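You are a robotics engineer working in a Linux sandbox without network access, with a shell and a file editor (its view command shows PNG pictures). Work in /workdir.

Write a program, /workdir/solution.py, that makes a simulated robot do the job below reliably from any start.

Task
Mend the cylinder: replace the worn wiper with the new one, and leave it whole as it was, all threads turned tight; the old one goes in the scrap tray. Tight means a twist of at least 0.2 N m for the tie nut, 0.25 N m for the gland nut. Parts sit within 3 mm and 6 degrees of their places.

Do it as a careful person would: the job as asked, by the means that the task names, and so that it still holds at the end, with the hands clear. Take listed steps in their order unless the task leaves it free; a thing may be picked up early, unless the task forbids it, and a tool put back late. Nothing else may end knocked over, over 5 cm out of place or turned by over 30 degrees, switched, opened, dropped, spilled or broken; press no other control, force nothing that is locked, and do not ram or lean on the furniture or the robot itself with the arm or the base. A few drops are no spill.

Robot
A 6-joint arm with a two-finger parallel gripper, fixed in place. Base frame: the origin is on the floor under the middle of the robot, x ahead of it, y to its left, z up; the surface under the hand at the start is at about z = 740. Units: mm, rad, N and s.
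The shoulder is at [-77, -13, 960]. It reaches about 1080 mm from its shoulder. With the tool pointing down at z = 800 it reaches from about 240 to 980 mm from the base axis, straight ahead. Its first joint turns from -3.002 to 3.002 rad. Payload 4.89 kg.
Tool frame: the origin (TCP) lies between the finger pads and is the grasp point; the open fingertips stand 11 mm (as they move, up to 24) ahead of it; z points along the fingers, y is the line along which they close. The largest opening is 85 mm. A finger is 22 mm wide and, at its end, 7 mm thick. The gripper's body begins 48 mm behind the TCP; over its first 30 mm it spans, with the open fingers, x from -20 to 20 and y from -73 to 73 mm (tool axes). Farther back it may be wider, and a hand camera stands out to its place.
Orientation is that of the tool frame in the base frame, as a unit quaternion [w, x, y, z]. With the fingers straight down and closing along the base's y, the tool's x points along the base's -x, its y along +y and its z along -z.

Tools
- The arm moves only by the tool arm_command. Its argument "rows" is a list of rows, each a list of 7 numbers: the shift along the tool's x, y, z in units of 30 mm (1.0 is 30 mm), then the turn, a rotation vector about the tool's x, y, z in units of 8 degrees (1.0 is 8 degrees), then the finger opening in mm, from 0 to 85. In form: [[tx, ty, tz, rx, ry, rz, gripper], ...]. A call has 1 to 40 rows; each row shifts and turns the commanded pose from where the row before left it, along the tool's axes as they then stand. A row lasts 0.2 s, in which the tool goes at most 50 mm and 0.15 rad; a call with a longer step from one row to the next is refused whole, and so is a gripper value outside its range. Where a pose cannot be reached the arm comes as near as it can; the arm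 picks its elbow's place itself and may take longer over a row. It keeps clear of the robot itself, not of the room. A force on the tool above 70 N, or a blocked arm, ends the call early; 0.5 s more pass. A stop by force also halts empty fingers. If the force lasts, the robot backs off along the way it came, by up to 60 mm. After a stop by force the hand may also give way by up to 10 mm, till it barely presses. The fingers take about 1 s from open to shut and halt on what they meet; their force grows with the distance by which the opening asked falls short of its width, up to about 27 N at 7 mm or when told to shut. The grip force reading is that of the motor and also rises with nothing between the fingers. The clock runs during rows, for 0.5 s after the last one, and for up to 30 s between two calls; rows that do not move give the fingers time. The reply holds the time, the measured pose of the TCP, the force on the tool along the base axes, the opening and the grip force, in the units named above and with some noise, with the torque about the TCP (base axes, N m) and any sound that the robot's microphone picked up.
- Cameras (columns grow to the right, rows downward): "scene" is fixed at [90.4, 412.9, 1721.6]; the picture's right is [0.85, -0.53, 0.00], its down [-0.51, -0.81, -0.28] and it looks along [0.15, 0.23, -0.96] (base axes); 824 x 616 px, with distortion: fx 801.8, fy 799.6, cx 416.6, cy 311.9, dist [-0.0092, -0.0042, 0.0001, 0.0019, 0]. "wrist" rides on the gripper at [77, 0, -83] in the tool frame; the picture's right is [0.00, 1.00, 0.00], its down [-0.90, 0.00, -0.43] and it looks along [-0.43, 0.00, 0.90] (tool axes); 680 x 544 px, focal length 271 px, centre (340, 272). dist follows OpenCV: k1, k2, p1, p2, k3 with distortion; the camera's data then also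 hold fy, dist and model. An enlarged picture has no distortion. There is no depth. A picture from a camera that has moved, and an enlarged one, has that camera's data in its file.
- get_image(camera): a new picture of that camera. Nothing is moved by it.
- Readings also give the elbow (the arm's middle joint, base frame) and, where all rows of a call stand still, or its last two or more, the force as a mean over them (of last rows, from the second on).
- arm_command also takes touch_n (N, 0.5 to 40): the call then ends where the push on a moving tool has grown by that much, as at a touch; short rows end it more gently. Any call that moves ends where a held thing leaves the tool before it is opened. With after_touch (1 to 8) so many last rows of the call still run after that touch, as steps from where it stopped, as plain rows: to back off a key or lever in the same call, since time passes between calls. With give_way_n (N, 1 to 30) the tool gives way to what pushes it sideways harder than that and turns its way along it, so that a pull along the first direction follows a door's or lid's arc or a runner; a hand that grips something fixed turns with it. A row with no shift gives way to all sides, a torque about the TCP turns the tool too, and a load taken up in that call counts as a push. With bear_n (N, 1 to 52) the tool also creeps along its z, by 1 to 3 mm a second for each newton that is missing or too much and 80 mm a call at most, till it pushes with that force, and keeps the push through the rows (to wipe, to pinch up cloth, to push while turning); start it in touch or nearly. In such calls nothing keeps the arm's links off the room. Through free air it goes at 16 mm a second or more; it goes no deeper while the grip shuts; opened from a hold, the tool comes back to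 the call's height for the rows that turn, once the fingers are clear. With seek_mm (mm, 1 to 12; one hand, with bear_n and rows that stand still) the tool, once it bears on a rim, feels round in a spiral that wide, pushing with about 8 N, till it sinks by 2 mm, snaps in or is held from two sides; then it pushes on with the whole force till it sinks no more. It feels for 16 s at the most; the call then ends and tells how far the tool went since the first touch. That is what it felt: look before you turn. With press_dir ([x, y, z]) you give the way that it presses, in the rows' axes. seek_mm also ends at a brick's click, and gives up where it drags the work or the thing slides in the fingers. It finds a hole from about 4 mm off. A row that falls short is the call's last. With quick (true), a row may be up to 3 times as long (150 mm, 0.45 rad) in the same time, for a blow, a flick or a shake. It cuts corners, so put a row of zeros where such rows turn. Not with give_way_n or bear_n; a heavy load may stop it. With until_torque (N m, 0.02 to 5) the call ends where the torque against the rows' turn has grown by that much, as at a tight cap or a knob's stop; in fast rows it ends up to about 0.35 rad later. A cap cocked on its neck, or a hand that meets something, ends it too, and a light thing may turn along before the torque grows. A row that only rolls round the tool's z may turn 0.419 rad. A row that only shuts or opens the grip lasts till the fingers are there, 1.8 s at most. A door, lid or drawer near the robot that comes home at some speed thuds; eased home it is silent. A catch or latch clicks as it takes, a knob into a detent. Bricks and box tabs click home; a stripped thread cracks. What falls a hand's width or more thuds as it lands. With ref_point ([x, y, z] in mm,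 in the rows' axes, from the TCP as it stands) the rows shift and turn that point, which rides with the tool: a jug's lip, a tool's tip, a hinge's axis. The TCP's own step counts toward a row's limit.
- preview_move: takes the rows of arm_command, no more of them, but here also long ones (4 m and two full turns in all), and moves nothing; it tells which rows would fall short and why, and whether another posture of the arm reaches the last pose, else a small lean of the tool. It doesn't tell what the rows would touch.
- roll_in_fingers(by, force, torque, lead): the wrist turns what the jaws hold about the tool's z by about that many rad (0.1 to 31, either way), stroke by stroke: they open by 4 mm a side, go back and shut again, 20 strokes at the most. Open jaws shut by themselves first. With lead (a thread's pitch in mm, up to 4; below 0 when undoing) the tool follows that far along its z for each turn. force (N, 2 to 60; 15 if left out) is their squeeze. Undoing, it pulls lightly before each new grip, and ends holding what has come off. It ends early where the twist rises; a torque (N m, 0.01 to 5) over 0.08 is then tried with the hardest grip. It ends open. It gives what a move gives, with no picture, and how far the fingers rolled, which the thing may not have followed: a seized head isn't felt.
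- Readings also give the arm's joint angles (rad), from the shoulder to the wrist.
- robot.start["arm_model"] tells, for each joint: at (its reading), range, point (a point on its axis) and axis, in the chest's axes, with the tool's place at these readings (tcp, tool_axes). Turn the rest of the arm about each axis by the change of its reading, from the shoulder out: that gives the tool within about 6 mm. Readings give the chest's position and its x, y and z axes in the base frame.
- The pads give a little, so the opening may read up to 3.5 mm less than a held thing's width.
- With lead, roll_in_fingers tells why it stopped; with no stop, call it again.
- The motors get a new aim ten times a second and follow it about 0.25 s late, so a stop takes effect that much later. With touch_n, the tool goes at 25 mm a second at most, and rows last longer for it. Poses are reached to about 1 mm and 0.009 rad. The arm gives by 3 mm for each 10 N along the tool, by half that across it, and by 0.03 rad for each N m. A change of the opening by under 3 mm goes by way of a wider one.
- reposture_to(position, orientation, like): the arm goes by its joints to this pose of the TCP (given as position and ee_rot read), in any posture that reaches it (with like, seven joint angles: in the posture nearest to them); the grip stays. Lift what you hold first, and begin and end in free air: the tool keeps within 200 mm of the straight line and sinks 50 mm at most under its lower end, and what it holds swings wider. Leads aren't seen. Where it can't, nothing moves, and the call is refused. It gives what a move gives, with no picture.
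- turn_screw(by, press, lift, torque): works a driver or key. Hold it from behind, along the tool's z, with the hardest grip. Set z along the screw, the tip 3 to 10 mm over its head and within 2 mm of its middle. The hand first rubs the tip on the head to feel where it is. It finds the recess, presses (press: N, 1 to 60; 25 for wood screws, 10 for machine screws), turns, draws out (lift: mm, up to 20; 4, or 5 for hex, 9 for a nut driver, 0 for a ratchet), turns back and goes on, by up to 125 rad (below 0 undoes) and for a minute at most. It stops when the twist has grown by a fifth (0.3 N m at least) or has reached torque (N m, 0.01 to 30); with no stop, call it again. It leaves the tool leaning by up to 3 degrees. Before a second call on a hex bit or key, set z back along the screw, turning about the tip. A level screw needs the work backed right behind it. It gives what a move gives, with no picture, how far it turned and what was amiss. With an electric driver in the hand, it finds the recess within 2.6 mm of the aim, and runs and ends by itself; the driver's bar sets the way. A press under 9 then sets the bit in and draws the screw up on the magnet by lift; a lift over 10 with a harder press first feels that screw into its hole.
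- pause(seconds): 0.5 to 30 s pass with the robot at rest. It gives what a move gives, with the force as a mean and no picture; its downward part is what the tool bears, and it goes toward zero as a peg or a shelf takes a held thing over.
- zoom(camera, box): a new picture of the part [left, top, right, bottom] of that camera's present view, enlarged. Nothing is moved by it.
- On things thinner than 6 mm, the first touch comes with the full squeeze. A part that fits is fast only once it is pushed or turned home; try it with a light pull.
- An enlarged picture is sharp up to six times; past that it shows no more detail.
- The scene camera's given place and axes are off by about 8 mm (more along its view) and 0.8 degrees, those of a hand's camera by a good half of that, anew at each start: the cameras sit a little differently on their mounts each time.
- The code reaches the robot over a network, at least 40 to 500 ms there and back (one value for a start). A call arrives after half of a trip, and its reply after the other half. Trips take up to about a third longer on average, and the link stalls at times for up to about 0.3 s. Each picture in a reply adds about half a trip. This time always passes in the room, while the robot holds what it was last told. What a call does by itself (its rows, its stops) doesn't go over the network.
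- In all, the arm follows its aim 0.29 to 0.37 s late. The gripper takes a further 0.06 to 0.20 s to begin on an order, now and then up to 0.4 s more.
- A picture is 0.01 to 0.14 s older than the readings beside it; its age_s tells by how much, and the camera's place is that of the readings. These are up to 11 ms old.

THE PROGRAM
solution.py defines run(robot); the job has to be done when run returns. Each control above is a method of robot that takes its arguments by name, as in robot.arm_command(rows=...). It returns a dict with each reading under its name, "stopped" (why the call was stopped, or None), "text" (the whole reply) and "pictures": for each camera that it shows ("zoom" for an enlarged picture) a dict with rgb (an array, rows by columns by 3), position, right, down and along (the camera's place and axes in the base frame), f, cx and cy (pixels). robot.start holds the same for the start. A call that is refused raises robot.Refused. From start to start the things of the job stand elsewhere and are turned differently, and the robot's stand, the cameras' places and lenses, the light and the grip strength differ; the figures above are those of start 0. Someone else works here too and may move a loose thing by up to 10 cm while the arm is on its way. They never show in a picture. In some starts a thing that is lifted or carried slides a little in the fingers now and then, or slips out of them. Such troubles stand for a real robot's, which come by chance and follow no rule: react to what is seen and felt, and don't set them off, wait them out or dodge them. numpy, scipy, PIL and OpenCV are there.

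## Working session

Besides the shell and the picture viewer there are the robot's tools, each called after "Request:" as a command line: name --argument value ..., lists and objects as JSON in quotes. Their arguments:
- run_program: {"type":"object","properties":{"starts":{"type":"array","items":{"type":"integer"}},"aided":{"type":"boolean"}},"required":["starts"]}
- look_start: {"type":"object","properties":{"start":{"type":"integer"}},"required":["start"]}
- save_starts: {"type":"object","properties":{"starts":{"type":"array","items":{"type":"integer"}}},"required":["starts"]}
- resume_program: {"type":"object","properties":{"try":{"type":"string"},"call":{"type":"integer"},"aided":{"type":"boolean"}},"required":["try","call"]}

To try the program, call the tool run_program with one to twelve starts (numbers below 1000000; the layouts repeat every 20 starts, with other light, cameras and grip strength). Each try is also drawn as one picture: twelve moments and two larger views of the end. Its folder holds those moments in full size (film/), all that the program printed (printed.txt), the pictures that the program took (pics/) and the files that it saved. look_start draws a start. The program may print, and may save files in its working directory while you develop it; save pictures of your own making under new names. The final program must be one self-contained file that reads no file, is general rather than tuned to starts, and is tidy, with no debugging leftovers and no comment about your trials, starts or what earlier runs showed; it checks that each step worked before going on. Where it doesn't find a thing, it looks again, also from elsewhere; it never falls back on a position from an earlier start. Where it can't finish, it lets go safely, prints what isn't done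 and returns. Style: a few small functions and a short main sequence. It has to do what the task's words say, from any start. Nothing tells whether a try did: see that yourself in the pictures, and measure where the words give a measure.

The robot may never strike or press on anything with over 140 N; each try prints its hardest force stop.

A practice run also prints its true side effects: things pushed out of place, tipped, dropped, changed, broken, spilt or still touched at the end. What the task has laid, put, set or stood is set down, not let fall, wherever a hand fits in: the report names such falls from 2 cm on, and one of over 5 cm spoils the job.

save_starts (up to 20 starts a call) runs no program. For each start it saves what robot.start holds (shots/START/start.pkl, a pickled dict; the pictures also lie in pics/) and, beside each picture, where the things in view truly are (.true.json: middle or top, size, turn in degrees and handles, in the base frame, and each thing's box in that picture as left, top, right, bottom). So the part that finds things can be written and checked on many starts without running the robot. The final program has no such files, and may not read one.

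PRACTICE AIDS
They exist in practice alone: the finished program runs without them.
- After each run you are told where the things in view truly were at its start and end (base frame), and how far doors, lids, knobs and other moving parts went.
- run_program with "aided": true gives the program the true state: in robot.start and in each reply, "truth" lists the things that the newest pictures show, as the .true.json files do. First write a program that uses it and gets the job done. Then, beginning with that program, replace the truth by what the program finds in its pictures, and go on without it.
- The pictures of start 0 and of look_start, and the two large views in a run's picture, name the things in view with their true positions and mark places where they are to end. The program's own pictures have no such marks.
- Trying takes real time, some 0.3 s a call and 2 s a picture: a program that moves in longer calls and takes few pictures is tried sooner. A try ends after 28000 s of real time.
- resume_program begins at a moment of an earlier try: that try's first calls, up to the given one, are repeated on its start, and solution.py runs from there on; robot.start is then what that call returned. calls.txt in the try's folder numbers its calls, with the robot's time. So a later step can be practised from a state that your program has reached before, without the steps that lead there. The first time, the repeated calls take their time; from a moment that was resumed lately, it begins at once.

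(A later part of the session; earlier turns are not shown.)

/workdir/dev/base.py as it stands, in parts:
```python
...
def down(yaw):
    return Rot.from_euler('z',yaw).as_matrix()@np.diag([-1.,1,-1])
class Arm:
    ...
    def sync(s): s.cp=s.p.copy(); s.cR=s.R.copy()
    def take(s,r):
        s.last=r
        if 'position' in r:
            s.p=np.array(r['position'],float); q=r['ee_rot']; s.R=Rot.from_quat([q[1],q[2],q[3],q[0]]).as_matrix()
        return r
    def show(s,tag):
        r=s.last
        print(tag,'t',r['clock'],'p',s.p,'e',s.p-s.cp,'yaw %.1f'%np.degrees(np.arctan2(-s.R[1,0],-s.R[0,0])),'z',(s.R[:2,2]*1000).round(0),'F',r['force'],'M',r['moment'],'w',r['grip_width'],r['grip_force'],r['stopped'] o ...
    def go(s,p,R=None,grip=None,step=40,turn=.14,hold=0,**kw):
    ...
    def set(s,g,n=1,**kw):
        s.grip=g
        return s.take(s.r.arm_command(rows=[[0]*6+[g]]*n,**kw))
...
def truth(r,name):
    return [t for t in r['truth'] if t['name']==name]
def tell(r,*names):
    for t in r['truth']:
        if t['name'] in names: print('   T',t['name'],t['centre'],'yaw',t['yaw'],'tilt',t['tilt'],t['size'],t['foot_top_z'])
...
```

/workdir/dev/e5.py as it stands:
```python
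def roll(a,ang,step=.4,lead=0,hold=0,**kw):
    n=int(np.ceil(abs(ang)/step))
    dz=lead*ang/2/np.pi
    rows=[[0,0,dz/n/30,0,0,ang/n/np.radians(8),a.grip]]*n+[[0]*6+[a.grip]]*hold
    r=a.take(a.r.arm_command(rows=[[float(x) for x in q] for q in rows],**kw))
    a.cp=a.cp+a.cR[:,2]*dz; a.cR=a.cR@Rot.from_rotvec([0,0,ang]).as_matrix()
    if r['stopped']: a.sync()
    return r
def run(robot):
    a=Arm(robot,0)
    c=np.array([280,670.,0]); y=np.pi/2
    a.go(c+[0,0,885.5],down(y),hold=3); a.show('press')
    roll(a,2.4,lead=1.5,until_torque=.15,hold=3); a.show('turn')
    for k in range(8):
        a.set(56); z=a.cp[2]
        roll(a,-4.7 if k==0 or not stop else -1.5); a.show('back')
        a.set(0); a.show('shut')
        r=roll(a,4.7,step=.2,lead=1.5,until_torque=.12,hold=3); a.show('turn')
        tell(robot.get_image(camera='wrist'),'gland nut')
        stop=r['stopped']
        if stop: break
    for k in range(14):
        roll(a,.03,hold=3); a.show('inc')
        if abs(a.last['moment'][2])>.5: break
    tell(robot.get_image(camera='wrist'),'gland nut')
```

Request:
resume_program --try "006_start0" --call 129 --aided true

```text
start 0: the program ran to its end; ended at 488 s after 47 calls; force stops 0; side effects: cy gland is still touched; picture: runs/007_start0/film.png
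truly, at the start (base frame, mm): cylinder barrel middle [280.0, 670.0, 793.0], turned 0.0 degrees; piston rod middle [280.0, 670.0, 835.0], turned 0.0 degrees; cylinder head middle [297.0, 670.0, 834.0], turned 0.0 degrees; wiper middle [113.0, 683.0, 745.0], turned 27.0 degrees; tie nut middle [241.0, 631.0, 844.0], turned 0.0 degrees; tie nut middle [241.0, 709.0, 844.0], turned 0.0 degrees; tie nut middle [319.0, 631.0, 844.0], turned 0.0 degrees; tie nut middle [319.0, 709.0, 844.0], turned 0.0 degrees; port cap middle [204.0, 670.0, 776.0], turned 0.0 degrees; port cap middle [356.0, 670.0, 847.0], turned 0.0 degrees; gland nut middle [280.0, 670.0, 859.0], turned 0.0 degrees; clamp pad middle [280.0, 670.0, 896.0], turned 0.0 degrees; scrap top [318.0, 519.0, 744.0], turned 47.0 degrees
truly, at the end (base frame, mm): piston rod middle [280.0, 670.0, 835.0], turned 0.0 degrees; cylinder head middle [297.0, 670.0, 834.0], turned 0.0 degrees; wiper middle [280.0, 670.0, 864.0], turned 21.0 degrees; tie nut middle [241.0, 631.0, 844.0], turned 0.0 degrees; tie nut middle [241.0, 709.0, 844.0], turned 0.0 degrees; tie nut middle [319.0, 631.0, 844.0], turned 0.0 degrees; tie nut middle [319.0, 709.0, 844.0], turned 0.0 degrees; port cap middle [204.0, 670.0, 776.0], turned 0.0 degrees; port cap middle [356.0, 670.0, 847.0], turned 0.0 degrees; gland nut middle [280.0, 670.0, 859.0], turned 116.0 degrees; clamp pad middle [180.0, 539.0, 748.0], turned 0.0 degrees; worn wiper middle [317.0, 517.0, 749.0], turned 0.0 degrees; scrap top [318.0, 519.0, 744.0], turned 47.0 degrees; scrap tray middle [318.0, 519.0, 754.0], turned 47.0 degrees; leaflet middle [133.0, 888.0, 873.0], turned -3.0 degrees
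torque grew by the amount asked; the commanded pose is now the measured one
   T gland nut [280.0, 670.0, 859.0] yaw 130.0 tilt 0 [46.0, 46.0, 32.0] [843.0, 875.0]
inc t 466.5 p [279.2 671.  886. ] e [0. 0. 0.] yaw 125.0 z [-6.  5.] F [1.8, -0.3, 1.2] M [0.21, -0.16, 0.03] w 45.8 26.2  | mean force: [0.3, 0.42, 0.43]
inc t 468.1 p [279.3 671.  885.9] e [ 0.1  0.  -0.1] yaw 123.5 z [-3.  6.] F [1.0, 1.0, 2.0] M [-0.1, 0.12, 0.1] w 45.8 25.8  | mean force: [0.27, -0.2, 2.21]
inc t 469.8 p [279.3 671.1 885.9] e [ 0.1  0.1 -0.1] yaw 121.7 z [-4.  5.] F [0.8, 1.1, 0.4] M [0.09, -0.03, 0.06] w 45.8 26.7  | mean force: [0.61, 0.24, 0.96]
inc t 471.4 p [279.3 671.  885.9] e [ 0.1  0.  -0.1] yaw 120.0 z [-5.  7.] F [2.5, 3.0, -1.0] M [-0.05, 0.12, 0.15] w 45.8 26.7  | mean force: [1.97, 2.86, 0.06]
inc t 473.1 p [279.6 670.7 885.9] e [ 0.4 -0.3 -0.1] yaw 118.2 z [-6.  6.] F [-0.3, -0.6, 0.5] M [-0.11, 0.21, 0.15] w 45.7 26.3  | mean force: [-1.14, 0.6, 0.41]
inc t 474.7 p [279.6 670.7 885.9] e [ 0.4 -0.3 -0.1] yaw 116.9 z [-5.  8.] F [-0.4, 0.7, -0.7] M [-0.06, 0.14, 0.2] w 45.7 26.1  | mean force: [-0.19, 0.15, 0.18]
inc t 476.4 p [279.7 670.5 886. ] e [ 0.5 -0.5  0. ] yaw 114.8 z [-2.  8.] F [3.4, -0.4, -0.1] M [0.02, -0.09, 0.07] w 45.7 26.0  | mean force: [2.38, 0.02, 0.21]
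inc t 478.0 p [279.4 671.  885.9] e [ 0.2  0.  -0.1] yaw 113.1 z [-1. 10.] F [3.5, 2.8, 0.2] M [-0.06, 0.03, 0.15] w 45.0 25.4  | mean force: [3.79, 2.41, -0.24]
inc t 479.7 p [279.3 671.3 885.9] e [ 0.1  0.3 -0.1] yaw 111.4 z [ 3. 12.] F [4.4, 2.5, 1.5] M [-0.07, 0.01, 0.24] w 45.0 25.3  | mean force: [4.13, 1.77, 1.21]
inc t 481.4 p [279.3 671.5 885.9] e [ 0.1  0.5 -0.1] yaw 109.8 z [3. 8.] F [4.7, 1.7, 0.3] M [-0.03, -0.06, 0.25] w 45.0 25.2  | mean force: [4.41, 1.76, 0.21]
inc t 483.0 p [279.3 671.3 885.9] e [ 0.1  0.3 -0.1] yaw 108.0 z [ 5. 11.] F [5.5, 4.8, 0.2] M [0.01, 0.03, 0.24] w 45.0 25.6  | mean force: [3.92, 5.5, -0.15]
inc t 484.6 p [279.4 671.5 885.9] e [ 0.2  0.5 -0.1] yaw 106.4 z [6. 5.] F [4.3, 2.7, 0.0] M [0.14, -0.13, 0.23] w 45.0 25.4  | mean force: [4.31, 1.44, -0.38]
inc t 486.3 p [279.5 671.4 885.9] e [ 0.3  0.4 -0.1] yaw 105.0 z [ 4. 12.] F [2.7, 2.3, 0.0] M [0.02, -0.09, 0.28] w 45.0 25.3  | mean force: [2.4, 2.3, 0.22]
inc t 487.9 p [279.6 671.4 885.9] e [ 0.4  0.4 -0.1] yaw 103.3 z [2. 6.] F [1.6, 1.4, -0.2] M [0.03, -0.06, 0.3] w 45.0 25.4  | mean force: [2.35, 2.45, -0.05]
   T gland nut [280.0, 670.0, 859.0] yaw 116.0 tilt 0 [46.0, 46.0, 32.0] [843.0, 875.0]
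```

```bash
cd /workdir; D=$(ls -d runs/*/ | tail -1); cut -c1-270 ${D}printed.txt ; tail -2 $D/calls.txt
```

```text
press t 382.6 p [279.3 670.9 886.3] e [-0.7  0.9  0.8] yaw 90.2 z [-10.   7.] F [-0.1, 0.1, -0.2] M [0.03, 0.01, 0.0] w 46.2 26.9  | mean force: [0.42, -0.27, -2.26]
turn t 385.3 p [279.2 671.1 885. ] e [-0.8   1.1   0.07] yaw -47.3 z [-10.   7.] F [1.3, -1.0, -0.2] M [-0.01, 0.01, 0.02] w 46.2 26.3  | mean force: [0.49, -0.52, -0.31]
back t 390.0 p [279.5 669.8 885.5] e [-0.5  -0.2   0.57] yaw -138.2 z [-8. -1.] F [1.1, 0.2, 0.0] M [0.03, -0.02, 0.01] w 56.2 0.1  | 
shut t 392.0 p [279.7 669.6 885.6] e [-0.3  -0.4   0.67] yaw -138.3 z [-7.  2.] F [2.7, -1.9, 0.0] M [-0.02, 0.01, 0.03] w 45.8 26.5  | mean force: [1.62, -1.21, 0.26]
turn t 398.3 p [280.6 669.2 884.5] e [ 0.6 -0.8  0.7] yaw -47.5 z [-4.  6.] F [3.5, -4.3, 0.3] M [-0.09, -0.14, 0.04] w 45.8 26.3  | mean force: [4.03, -3.45, 0.03]
   T gland nut [280.0, 670.0, 864.0] yaw -139.0 tilt 0 [46.0, 46.0, 32.0] [848.0, 880.0]
back t 403.9 p [278.4 671.  886.1] e [-1.6  1.   2.3] yaw -138.1 z [-5.  2.] F [-1.1, -0.7, 0.2] M [-0.01, -0.02, 0.04] w 55.8 0.0  | 
shut t 405.9 p [279.9 669.7 886.8] e [-0.1 -0.3  3. ] yaw -138.4 z [-4.  0.] F [3.2, -2.3, 0.4] M [-0.13, -0.18, 0.03] w 45.8 26.8  | mean force: [2.77, -2.45, -0.06]
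turn t 412.2 p [280.5 669.4 885.4] e [ 0.5  -0.6   2.72] yaw -47.6 z [-3.  3.] F [1.9, -6.2, 0.7] M [-0.07, -0.19, 0.05] w 45.8 26.6  | mean force: [2.86, -5.87, 0.43]
   T gland nut [280.0, 670.0, 863.0] yaw -48.0 tilt 0 [46.0, 46.0, 32.0] [847.0, 879.0]
back t 417.9 p [278.8 670.9 885.1] e [-1.2   0.9   2.42] yaw -138.2 z [-3.  7.] F [0.7, -0.1, 0.4] M [0.02, 0.0, 0.02] w 56.0 0.0  | 
shut t 419.9 p [279.9 669.6 885.5] e [-0.1  -0.4   2.82] yaw -138.4 z [-7. -3.] F [3.7, -2.7, 0.2] M [-0.13, -0.19, -0.02] w 46.0 26.5  | mean force: [2.96, -2.33, 0.34]
turn t 426.2 p [280.3 669.6 884.3] e [ 0.3  -0.4   2.74] yaw -47.8 z [0. 0.] F [5.3, -7.5, 0.3] M [-0.09, -0.19, -0.04] w 46.0 26.2  | mean force: [6.29, -5.81, 0.07]
   T gland nut [280.0, 670.0, 862.0] yaw 43.0 tilt 0 [46.0, 46.0, 32.0] [846.0, 878.0]
back t 432.1 p [278.6 670.8 885.3] e [-1.4   0.8   3.74] yaw -138.1 z [-8.  3.] F [0.4, 0.4, -0.7] M [0.02, -0.01, 0.0] w 56.0 0.1  | 
shut t 434.2 p [279.6 669.2 886. ] e [-0.4  -0.8   4.44] yaw -138.2 z [-4.  0.] F [3.2, -2.8, 1.7] M [-0.1, -0.21, -0.02] w 46.1 26.8  | mean force: [2.99, -3.02, 1.59]
turn t 440.4 p [280.8 669.4 884.9] e [ 0.8  -0.6   4.46] yaw -47.9 z [-3.  3.] F [3.9, -4.7, 0.3] M [-0.13, -0.13, 0.05] w 46.1 26.5  | mean force: [4.12, -3.43, 0.09]
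   T gland nut [280.0, 670.0, 860.0] yaw 133.0 tilt 0 [46.0, 46.0, 32.0] [844.0, 876.0]
back t 445.9 p [279.4 670.7 886.3] e [-0.6   0.7   5.86] yaw -138.1 z [-6. -0.] F [0.8, -0.6, -0.3] M [0.0, 0.01, 0.0] w 55.8 0.1  | 
shut t 448.2 p [280.2 670.  886.7] e [0.2  0.   6.26] yaw -138.2 z [-7. -3.] F [1.8, -1.5, 2.3] M [-0.24, -0.21, 0.02] w 45.9 26.3  | mean force: [1.48, -1.53, 1.53]
turn t 454.4 p [280.4 669.5 885.4] e [ 0.4  -0.5   6.08] yaw -47.6 z [-4.  6.] F [2.3, -1.8, -1.1] M [-0.06, -0.13, 0.05] w 45.9 27.2  | mean force: [2.65, -2.64, 0.2]
   T gland nut [280.0, 670.0, 859.0] yaw -136.0 tilt 0 [46.0, 46.0, 32.0] [843.0, 875.0]
back t 459.5 p [278.2 670.1 885.1] e [-1.8   0.1   5.78] yaw -138.2 z [-10.   3.] F [-0.1, 0.2, -0.4] M [0.0, 0.0, 0.0] w 56.2 0.1  | 
shut t 461.6 p [279.3 669.  886.2] e [-0.7  -1.    6.88] yaw -138.3 z [-8.  3.] F [2.0, -1.0, 1.6] M [-0.04, -0.06, 0.01] w 45.8 26.7  | mean force: [1.92, -1.85, 1.47]
turn t 464.4 p [279.2 671.  886. ] e [0. 0. 0.] yaw 126.3 z [-6.  5.] F [0.3, 1.3, 0.5] M [-0.07, 0.13, -0.12] w 45.8 26.3 stopped in row 11: the torque grew by the amount asked; the commanded pose is now the measured one | stopped in row 11: the torque grew by the amou
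   T gland nut [280.0, 670.0, 859.0] yaw 130.0 tilt 0 [46.0, 46.0, 32.0] [843.0, 875.0]
inc t 466.5 p [279.2 671.  886. ] e [0. 0. 0.] yaw 125.0 z [-6.  5.] F [1.8, -0.3, 1.2] M [0.21, -0.16, 0.03] w 45.8 26.2  | mean force: [0.3, 0.42, 0.43]
inc t 468.1 p [279.3 671.  885.9] e [ 0.1  0.  -0.1] yaw 123.5 z [-3.  6.] F [1.0, 1.0, 2.0] M [-0.1, 0.12, 0.1] w 45.8 25.8  | mean force: [0.27, -0.2, 2.21]
inc t 469.8 p [279.3 671.1 885.9] e [ 0.1  0.1 -0.1] yaw 121.7 z [-4.  5.] F [0.8, 1.1, 0.4] M [0.09, -0.03, 0.06] w 45.8 26.7  | mean force: [0.61, 0.24, 0.96]
inc t 471.4 p [279.3 671.  885.9] e [ 0.1  0.  -0.1] yaw 120.0 z [-5.  7.] F [2.5, 3.0, -1.0] M [-0.05, 0.12, 0.15] w 45.8 26.7  | mean force: [1.97, 2.86, 0.06]
inc t 473.1 p [279.6 670.7 885.9] e [ 0.4 -0.3 -0.1] yaw 118.2 z [-6.  6.] F [-0.3, -0.6, 0.5] M [-0.11, 0.21, 0.15] w 45.7 26.3  | mean force: [-1.14, 0.6, 0.41]
inc t 474.7 p [279.6 670.7 885.9] e [ 0.4 -0.3 -0.1] yaw 116.9 z [-5.  8.] F [-0.4, 0.7, -0.7] M [-0.06, 0.14, 0.2] w 45.7 26.1  | mean force: [-0.19, 0.15, 0.18]
inc t 476.4 p [279.7 670.5 886. ] e [ 0.5 -0.5  0. ] yaw 114.8 z [-2.  8.] F [3.4, -0.4, -0.1] M [0.02, -0.09, 0.07] w 45.7 26.0  | mean force: [2.38, 0.02, 0.21]
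inc t 478.0 p [279.4 671.  885.9] e [ 0.2  0.  -0.1] yaw 113.1 z [-1. 10.] F [3.5, 2.8, 0.2] M [-0.06, 0.03, 0.15] w 45.0 25.4  | mean force: [3.79, 2.41, -0.24]
inc t 479.7 p [279.3 671.3 885.9] e [ 0.1  0.3 -0.1] yaw 111.4 z [ 3. 12.] F [4.4, 2.5, 1.5] M [-0.07, 0.01, 0.24] w 45.0 25.3  | mean force: [4.13, 1.77, 1.21]
inc t 481.4 p [279.3 671.5 885.9] e [ 0.1  0.5 -0.1] yaw 109.8 z [3. 8.] F [4.7, 1.7, 0.3] M [-0.03, -0.06, 0.25] w 45.0 25.2  | mean force: [4.41, 1.76, 0.21]
inc t 483.0 p [279.3 671.3 885.9] e [ 0.1  0.3 -0.1] yaw 108.0 z [ 5. 11.] F [5.5, 4.8, 0.2] M [0.01, 0.03, 0.24] w 45.0 25.6  | mean force: [3.92, 5.5, -0.15]
inc t 484.6 p [279.4 671.5 885.9] e [ 0.2  0.5 -0.1] yaw 106.4 z [6. 5.] F [4.3, 2.7, 0.0] M [0.14, -0.13, 0.23] w 45.0 25.4  | mean force: [4.31, 1.44, -0.38]
inc t 486.3 p [279.5 671.4 885.9] e [ 0.3  0.4 -0.1] yaw 105.0 z [ 4. 12.] F [2.7, 2.3, 0.0] M [0.02, -0.09, 0.28] w 45.0 25.3  | mean force: [2.4, 2.3, 0.22]
inc t 487.9 p [279.6 671.4 885.9] e [ 0.4  0.4 -0.1] yaw 103.3 z [2. 6.] F [1.6, 1.4, -0.2] M [0.03, -0.06, 0.3] w 45.0 25.4  | mean force: [2.35, 2.45, -0.05]
   T gland nut [280.0, 670.0, 859.0] yaw 116.0 tilt 0 [46.0, 46.0, 32.0] [843.0, 875.0]
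175 487.9 s arm_command
176 488.2 s get_image
```

```bash
cd /workdir; sed -n '1,9p' dev/e5.py | sed '/^def run/,$d' >> dev/base.py; cat > dev/e6.py <<'E'
def run(robot):
    a=Arm(robot,0)
    for k in range(22):
        roll(a,.06,hold=2); a.show('inc')
        if k%3==2: tell(robot.get_image(camera='wrist'),'gland nut')
    a.set(56); a.set(0); a.show('regrip')
    for t in (.6,1,1.5,2.5):
        a.take(robot.roll_in_fingers(by=1.5,force=40,lead=1.5,torque=t)); a.show('roll')
        tell(robot.get_image(camera='wrist'),'gland nut')
E
cat dev/base.py dev/e6.py > solution.py
```

```text
(no output)
```

Request:
resume_program --try "007_start0" --call 175 --aided true

```text
start 0: the program ran to its end; ended at 593 s after 39 calls; force stops 0; side effects: none; picture: runs/008_start0/film.png
truly, at the start (base frame, mm): cylinder barrel middle [280.0, 670.0, 793.0], turned 0.0 degrees; piston rod middle [280.0, 670.0, 835.0], turned 0.0 degrees; cylinder head middle [297.0, 670.0, 834.0], turned 0.0 degrees; wiper middle [113.0, 683.0, 745.0], turned 27.0 degrees; tie nut middle [241.0, 631.0, 844.0], turned 0.0 degrees; tie nut middle [241.0, 709.0, 844.0], turned 0.0 degrees; tie nut middle [319.0, 631.0, 844.0], turned 0.0 degrees; tie nut middle [319.0, 709.0, 844.0], turned 0.0 degrees; port cap middle [204.0, 670.0, 776.0], turned 0.0 degrees; port cap middle [356.0, 670.0, 847.0], turned 0.0 degrees; gland nut middle [280.0, 670.0, 859.0], turned 0.0 degrees; clamp pad middle [280.0, 670.0, 896.0], turned 0.0 degrees; scrap top [318.0, 519.0, 744.0], turned 47.0 degrees
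truly, at the end (base frame, mm): piston rod middle [280.0, 670.0, 835.0], turned 0.0 degrees; cylinder head middle [297.0, 670.0, 834.0], turned 0.0 degrees; wiper middle [280.0, 670.0, 864.0], turned 20.0 degrees; tie nut middle [241.0, 631.0, 844.0], turned 0.0 degrees; tie nut middle [241.0, 709.0, 844.0], turned 0.0 degrees; tie nut middle [319.0, 631.0, 844.0], turned 0.0 degrees; tie nut middle [319.0, 709.0, 844.0], turned 0.0 degrees; port cap middle [204.0, 670.0, 776.0], turned 0.0 degrees; port cap middle [356.0, 670.0, 847.0], turned 0.0 degrees; gland nut middle [280.0, 670.0, 859.0], turned 106.0 degrees; clamp pad middle [180.0, 539.0, 748.0], turned 0.0 degrees; worn wiper middle [317.0, 517.0, 749.0], turned 0.0 degrees; scrap top [318.0, 519.0, 744.0], turned 47.0 degrees; scrap tray middle [318.0, 519.0, 754.0], turned 47.0 degrees; leaflet middle [133.0, 888.0, 873.0], turned -3.0 degrees
.8 27.0  | mean force: [5.61, -2.15, 1.74]
inc t 514.8 p [281.4 671.4 885.7] e [ 1.7  0.  -0.1] yaw 44.2 z [4. 2.] F [4.6, -0.1, 0.3] M [0.03, -0.08, 0.33] w 45.9 27.0  | mean force: [5.63, -1.47, 0.15]
inc t 516.2 p [281.  670.6 885.6] e [ 1.3 -0.8 -0.2] yaw 40.7 z [3. 3.] F [4.3, -3.4, 0.5] M [-0.02, -0.02, 0.31] w 45.9 26.9  | mean force: [4.59, -3.03, -0.17]
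   T gland nut [280.0, 670.0, 859.0] yaw 109.0 tilt 0 [46.0, 46.0, 32.0] [843.0, 875.0]
inc t 518.1 p [281.2 670.7 885.6] e [ 1.5 -0.7 -0.2] yaw 37.3 z [1. 3.] F [4.4, -3.5, 0.7] M [-0.13, -0.14, 0.28] w 45.9 26.7  | mean force: [5.0, -3.43, 0.11]
inc t 519.6 p [281.1 670.5 885.6] e [ 1.4 -0.9 -0.2] yaw 33.4 z [-1.  2.] F [3.7, -2.7, -0.1] M [-0.19, -0.16, 0.16] w 45.7 26.0  | mean force: [3.96, -3.83, 0.37]
inc t 521.0 p [281.  670.4 885.6] e [ 1.3 -1.  -0.2] yaw 30.5 z [-1.  2.] F [3.5, -2.4, 0.9] M [-0.15, -0.08, 0.24] w 45.1 25.5  | mean force: [2.16, -2.03, 0.29]
   T gland nut [280.0, 670.0, 859.0] yaw 109.0 tilt 0 [46.0, 46.0, 32.0] [843.0, 875.0]
inc t 522.9 p [280.9 670.3 885.6] e [ 1.2 -1.1 -0.2] yaw 27.4 z [2. 0.] F [2.7, -3.0, 0.5] M [0.05, 0.02, 0.44] w 45.1 26.4  | mean force: [2.33, -1.9, 0.33]
regrip t 526.2 p [280.6 670.1 885.9] e [ 0.9 -1.3  0.1] yaw 26.4 z [-7.  3.] F [1.5, -4.8, 1.1] M [-0.18, 0.05, 0.02] w 45.6 26.3  | mean force: [0.79, -3.31, 0.39]
roll t 534.8 p [280.2 669.9 885.9] e [ 0.5 -1.5  0.1] yaw -59.2 z [-2.  4.] F [0.3, -0.4, -0.5] M [0.0, -0.02, 0.01] w 67.5 0.0  | mean force: [0.01, 0.03, -0.05] / fingers rolled: 1.501 / strokes: 2
   T gland nut [280.0, 670.0, 859.0] yaw 108.0 tilt 0 [46.0, 46.0, 32.0] [843.0, 875.0]
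roll t 551.9 p [280.1 670.3 886.4] e [ 0.4 -1.1  0.6] yaw -84.1 z [-0.  3.] F [-0.4, 0.5, 0.3] M [0.01, 0.0, 0.01] w 67.5 0.0  | mean force: [0.17, -0.11, -0.03] / fingers rolled: 1.501 / strokes: 2
   T gland nut [280.0, 670.0, 859.0] yaw 107.0 tilt 0 [46.0, 46.0, 32.0] [843.0, 875.0]
roll t 576.1 p [279.8 670.  886.7] e [ 0.1 -1.4  0.9] yaw -49.4 z [-1.  7.] F [-0.4, 0.4, 0.8] M [0.0, -0.01, 0.01] w 68.3 0.0  | mean force: [-0.01, 0.26, 0.14] / fingers rolled: 1.501 / strokes: 2
   T gland nut [280.0, 670.0, 859.0] yaw 107.0 tilt 0 [46.0, 46.0, 32.0] [843.0, 875.0]
roll t 592.3 p [280.  669.7 887.2] e [ 0.3 -1.7  1.4] yaw -74.5 z [4. 9.] F [0.2, 0.2, 0.4] M [-0.01, -0.02, -0.03] w 68.3 0.1  | mean force: [0.15, -0.01, 0.08] / fingers rolled: 1.501 / strokes: 2
   T gland nut [280.0, 670.0, 859.0] yaw 106.0 tilt 0 [46.0, 46.0, 32.0] [843.0, 875.0]
```

```bash
cd /workdir; D=$(ls -d runs/*/ | tail -1); head -14 ${D}printed.txt | cut -c1-200  ; tail -2 $D/calls.txt
```

```text
inc t 489.4 p [279.8 671.1 885.8] e [ 0.1 -0.3  0. ] yaw 99.4 z [2. 9.] F [2.8, 1.9, 0.3] M [0.1, -0.19, 0.44] w 45.3 26.0  | mean force: [2.71, 1.61, -0.26]
inc t 490.9 p [279.9 671.8 885.8] e [0.2 0.4 0. ] yaw 96.0 z [1. 4.] F [4.0, 0.6, 0.6] M [-0.03, -0.12, 0.48] w 45.6 26.5  | mean force: [3.61, 0.64, 0.1]
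inc t 492.4 p [280.  671.2 885.8] e [ 0.3 -0.2  0. ] yaw 92.8 z [3. 6.] F [2.2, 0.9, 0.4] M [-0.01, -0.06, 0.42] w 46.2 26.5  | mean force: [2.68, 1.04, 0.11]
   T gland nut [280.0, 670.0, 859.0] yaw 111.0 tilt 0 [46.0, 46.0, 32.0] [843.0, 875.0]
inc t 494.2 p [280.1 671.6 885.9] e [0.4 0.2 0.1] yaw 88.9 z [0. 6.] F [5.5, 2.4, -0.4] M [0.05, 0.08, 0.25] w 46.2 27.0  | mean force: [4.7, 1.37, 0.26]
inc t 495.7 p [280.1 670.9 885.9] e [ 0.4 -0.5  0.1] yaw 85.5 z [6. 5.] F [3.2, 0.7, 0.5] M [0.0, 0.2, 0.24] w 46.2 26.8  | mean force: [2.76, 0.44, -0.09]
inc t 497.1 p [280.2 671.4 886. ] e [0.5 0.  0.2] yaw 81.8 z [2. 1.] F [5.6, 1.3, 0.5] M [0.06, 0.07, 0.08] w 45.6 25.9  | mean force: [5.44, 1.43, 0.47]
   T gland nut [280.0, 670.0, 859.0] yaw 111.0 tilt 0 [46.0, 46.0, 32.0] [843.0, 875.0]
inc t 499.0 p [280.3 671.8 885.9] e [0.6 0.4 0.1] yaw 78.3 z [3. 5.] F [4.5, 0.3, -0.7] M [0.04, -0.25, 0.31] w 45.2 25.8  | mean force: [4.96, 1.06, -0.06]
inc t 500.4 p [280.2 671.2 885.9] e [ 0.5 -0.2  0.1] yaw 75.5 z [ 1. -2.] F [5.8, -1.1, 0.5] M [0.02, -0.05, 0.34] w 45.2 25.8  | mean force: [4.77, -0.2, 0.33]
inc t 501.9 p [280.5 671.4 886. ] e [0.8 0.  0.2] yaw 72.2 z [-4.  5.] F [1.5, -0.2, -0.4] M [0.04, 0.0, 0.58] w 45.7 26.8  | mean force: [1.9, 0.45, 0.45]
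   T gland nut [280.0, 670.0, 859.0] yaw 110.0 tilt 0 [46.0, 46.0, 32.0] [843.0, 875.0]
inc t 503.8 p [280.5 671.2 885.9] e [ 0.8 -0.2  0.1] yaw 68.6 z [1. 3.] F [3.0, 0.1, -0.6] M [0.12, -0.01, 0.4] w 46.3 26.9  | mean force: [3.43, -0.28, -0.08]
inc t 505.2 p [280.3 670.9 886. ] e [ 0.6 -0.5  0.2] yaw 64.9 z [5. 3.] F [3.3, -0.6, -0.1] M [0.04, -0.01, 0.38] w 46.3 26.7  | mean force: [3.6, -0.51, 0.15]
213 592.3 s roll_in_fingers
214 592.5 s get_image
```

```bash
cd /workdir; cat > dev/e7.py <<'E'
def zoom_at(robot,a,p,half):
    cam=a.p+a.R@[77,0,-83]; v=a.R.T@(np.array(p)-cam)
    x=v[1]; y=v@[-.903,0,-.429]; z=v@[-.429,0,.903]
    u=340+271*x/z; w=272+271*y/z; h=271*half/z
    return robot.zoom(camera='wrist',box=[int(max(0,u-1.25*h)),int(max(0,w-h)),int(min(680,u+1.25*h)),int(min(544,w+h))])
def run(robot):
    a=Arm(robot); log=[]
    def keep(tag,r):
        for k,p in r['pictures'].items():
            p=dict(p); p['png']=cv2.imencode('.png',p.pop('rgb'))[1]
            log.append(dict(tag=tag,pic=p,p=a.p.copy(),R=a.R.copy(),truth=r.get('truth')))
    g=truth(robot.start,'gland nut')[0]; c=np.array(g['centre'])*[1,1,0]; cy=np.radians(g['yaw']); y=cy+np.pi/2
    a.go(c+[0,0,1060],down(y),hold=2); a.show('over')
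    r=robot.get_image(camera='wrist'); keep('survey',r); tell(r,'leaflet')
    keep('z',zoom_at(robot,a,c+[0,0,860],85))
    for z,dy in ((1000,-1.5),(1000,1.5),(930,1.5),(930,0),(930,-1.5)):
        a.go(c+[3,-2,z],down(y+dy),hold=2,turn=.14); keep('z',zoom_at(robot,a,c+[0,0,865],70))
    a.go(c+[0,0,960],down(y),hold=2)
    if TIE:
        for k in range(4):
            ang=cy+np.pi/4+k*np.pi/2; s=c+55.15*np.array([np.cos(ang),np.sin(ang),0])
            yy=y+(ang-y+np.pi/2)%np.pi-np.pi/2
            a.go(s+[0,0,950],down(yy),grip=42); a.go(s+[0,0,865],hold=2); a.set(0); a.show('tie')
            m=[]
            for i in range(7):
                roll(a,.05); m.append(a.last['moment'][2])
            print(m); a.set(42); a.sync(); a.go(s+[0,0,950])
        r=robot.get_image(camera='wrist'); tell(r,'tie nut')
    pickle.dump(log,open('log.pkl','wb'))
E
(cat dev/base.py dev/e7.py; echo TIE=1) > solution.py; grep 'tie nut' all.txt | awk '{print $5,$9,$10,$11}' | sort | uniq -c
```

```text
     56 844.0] -45.0 [837.0, 852.0]
     12 844.0] -90.0 [837.0, 852.0]
     12 844.0] 0.0 [837.0, 852.0]
```

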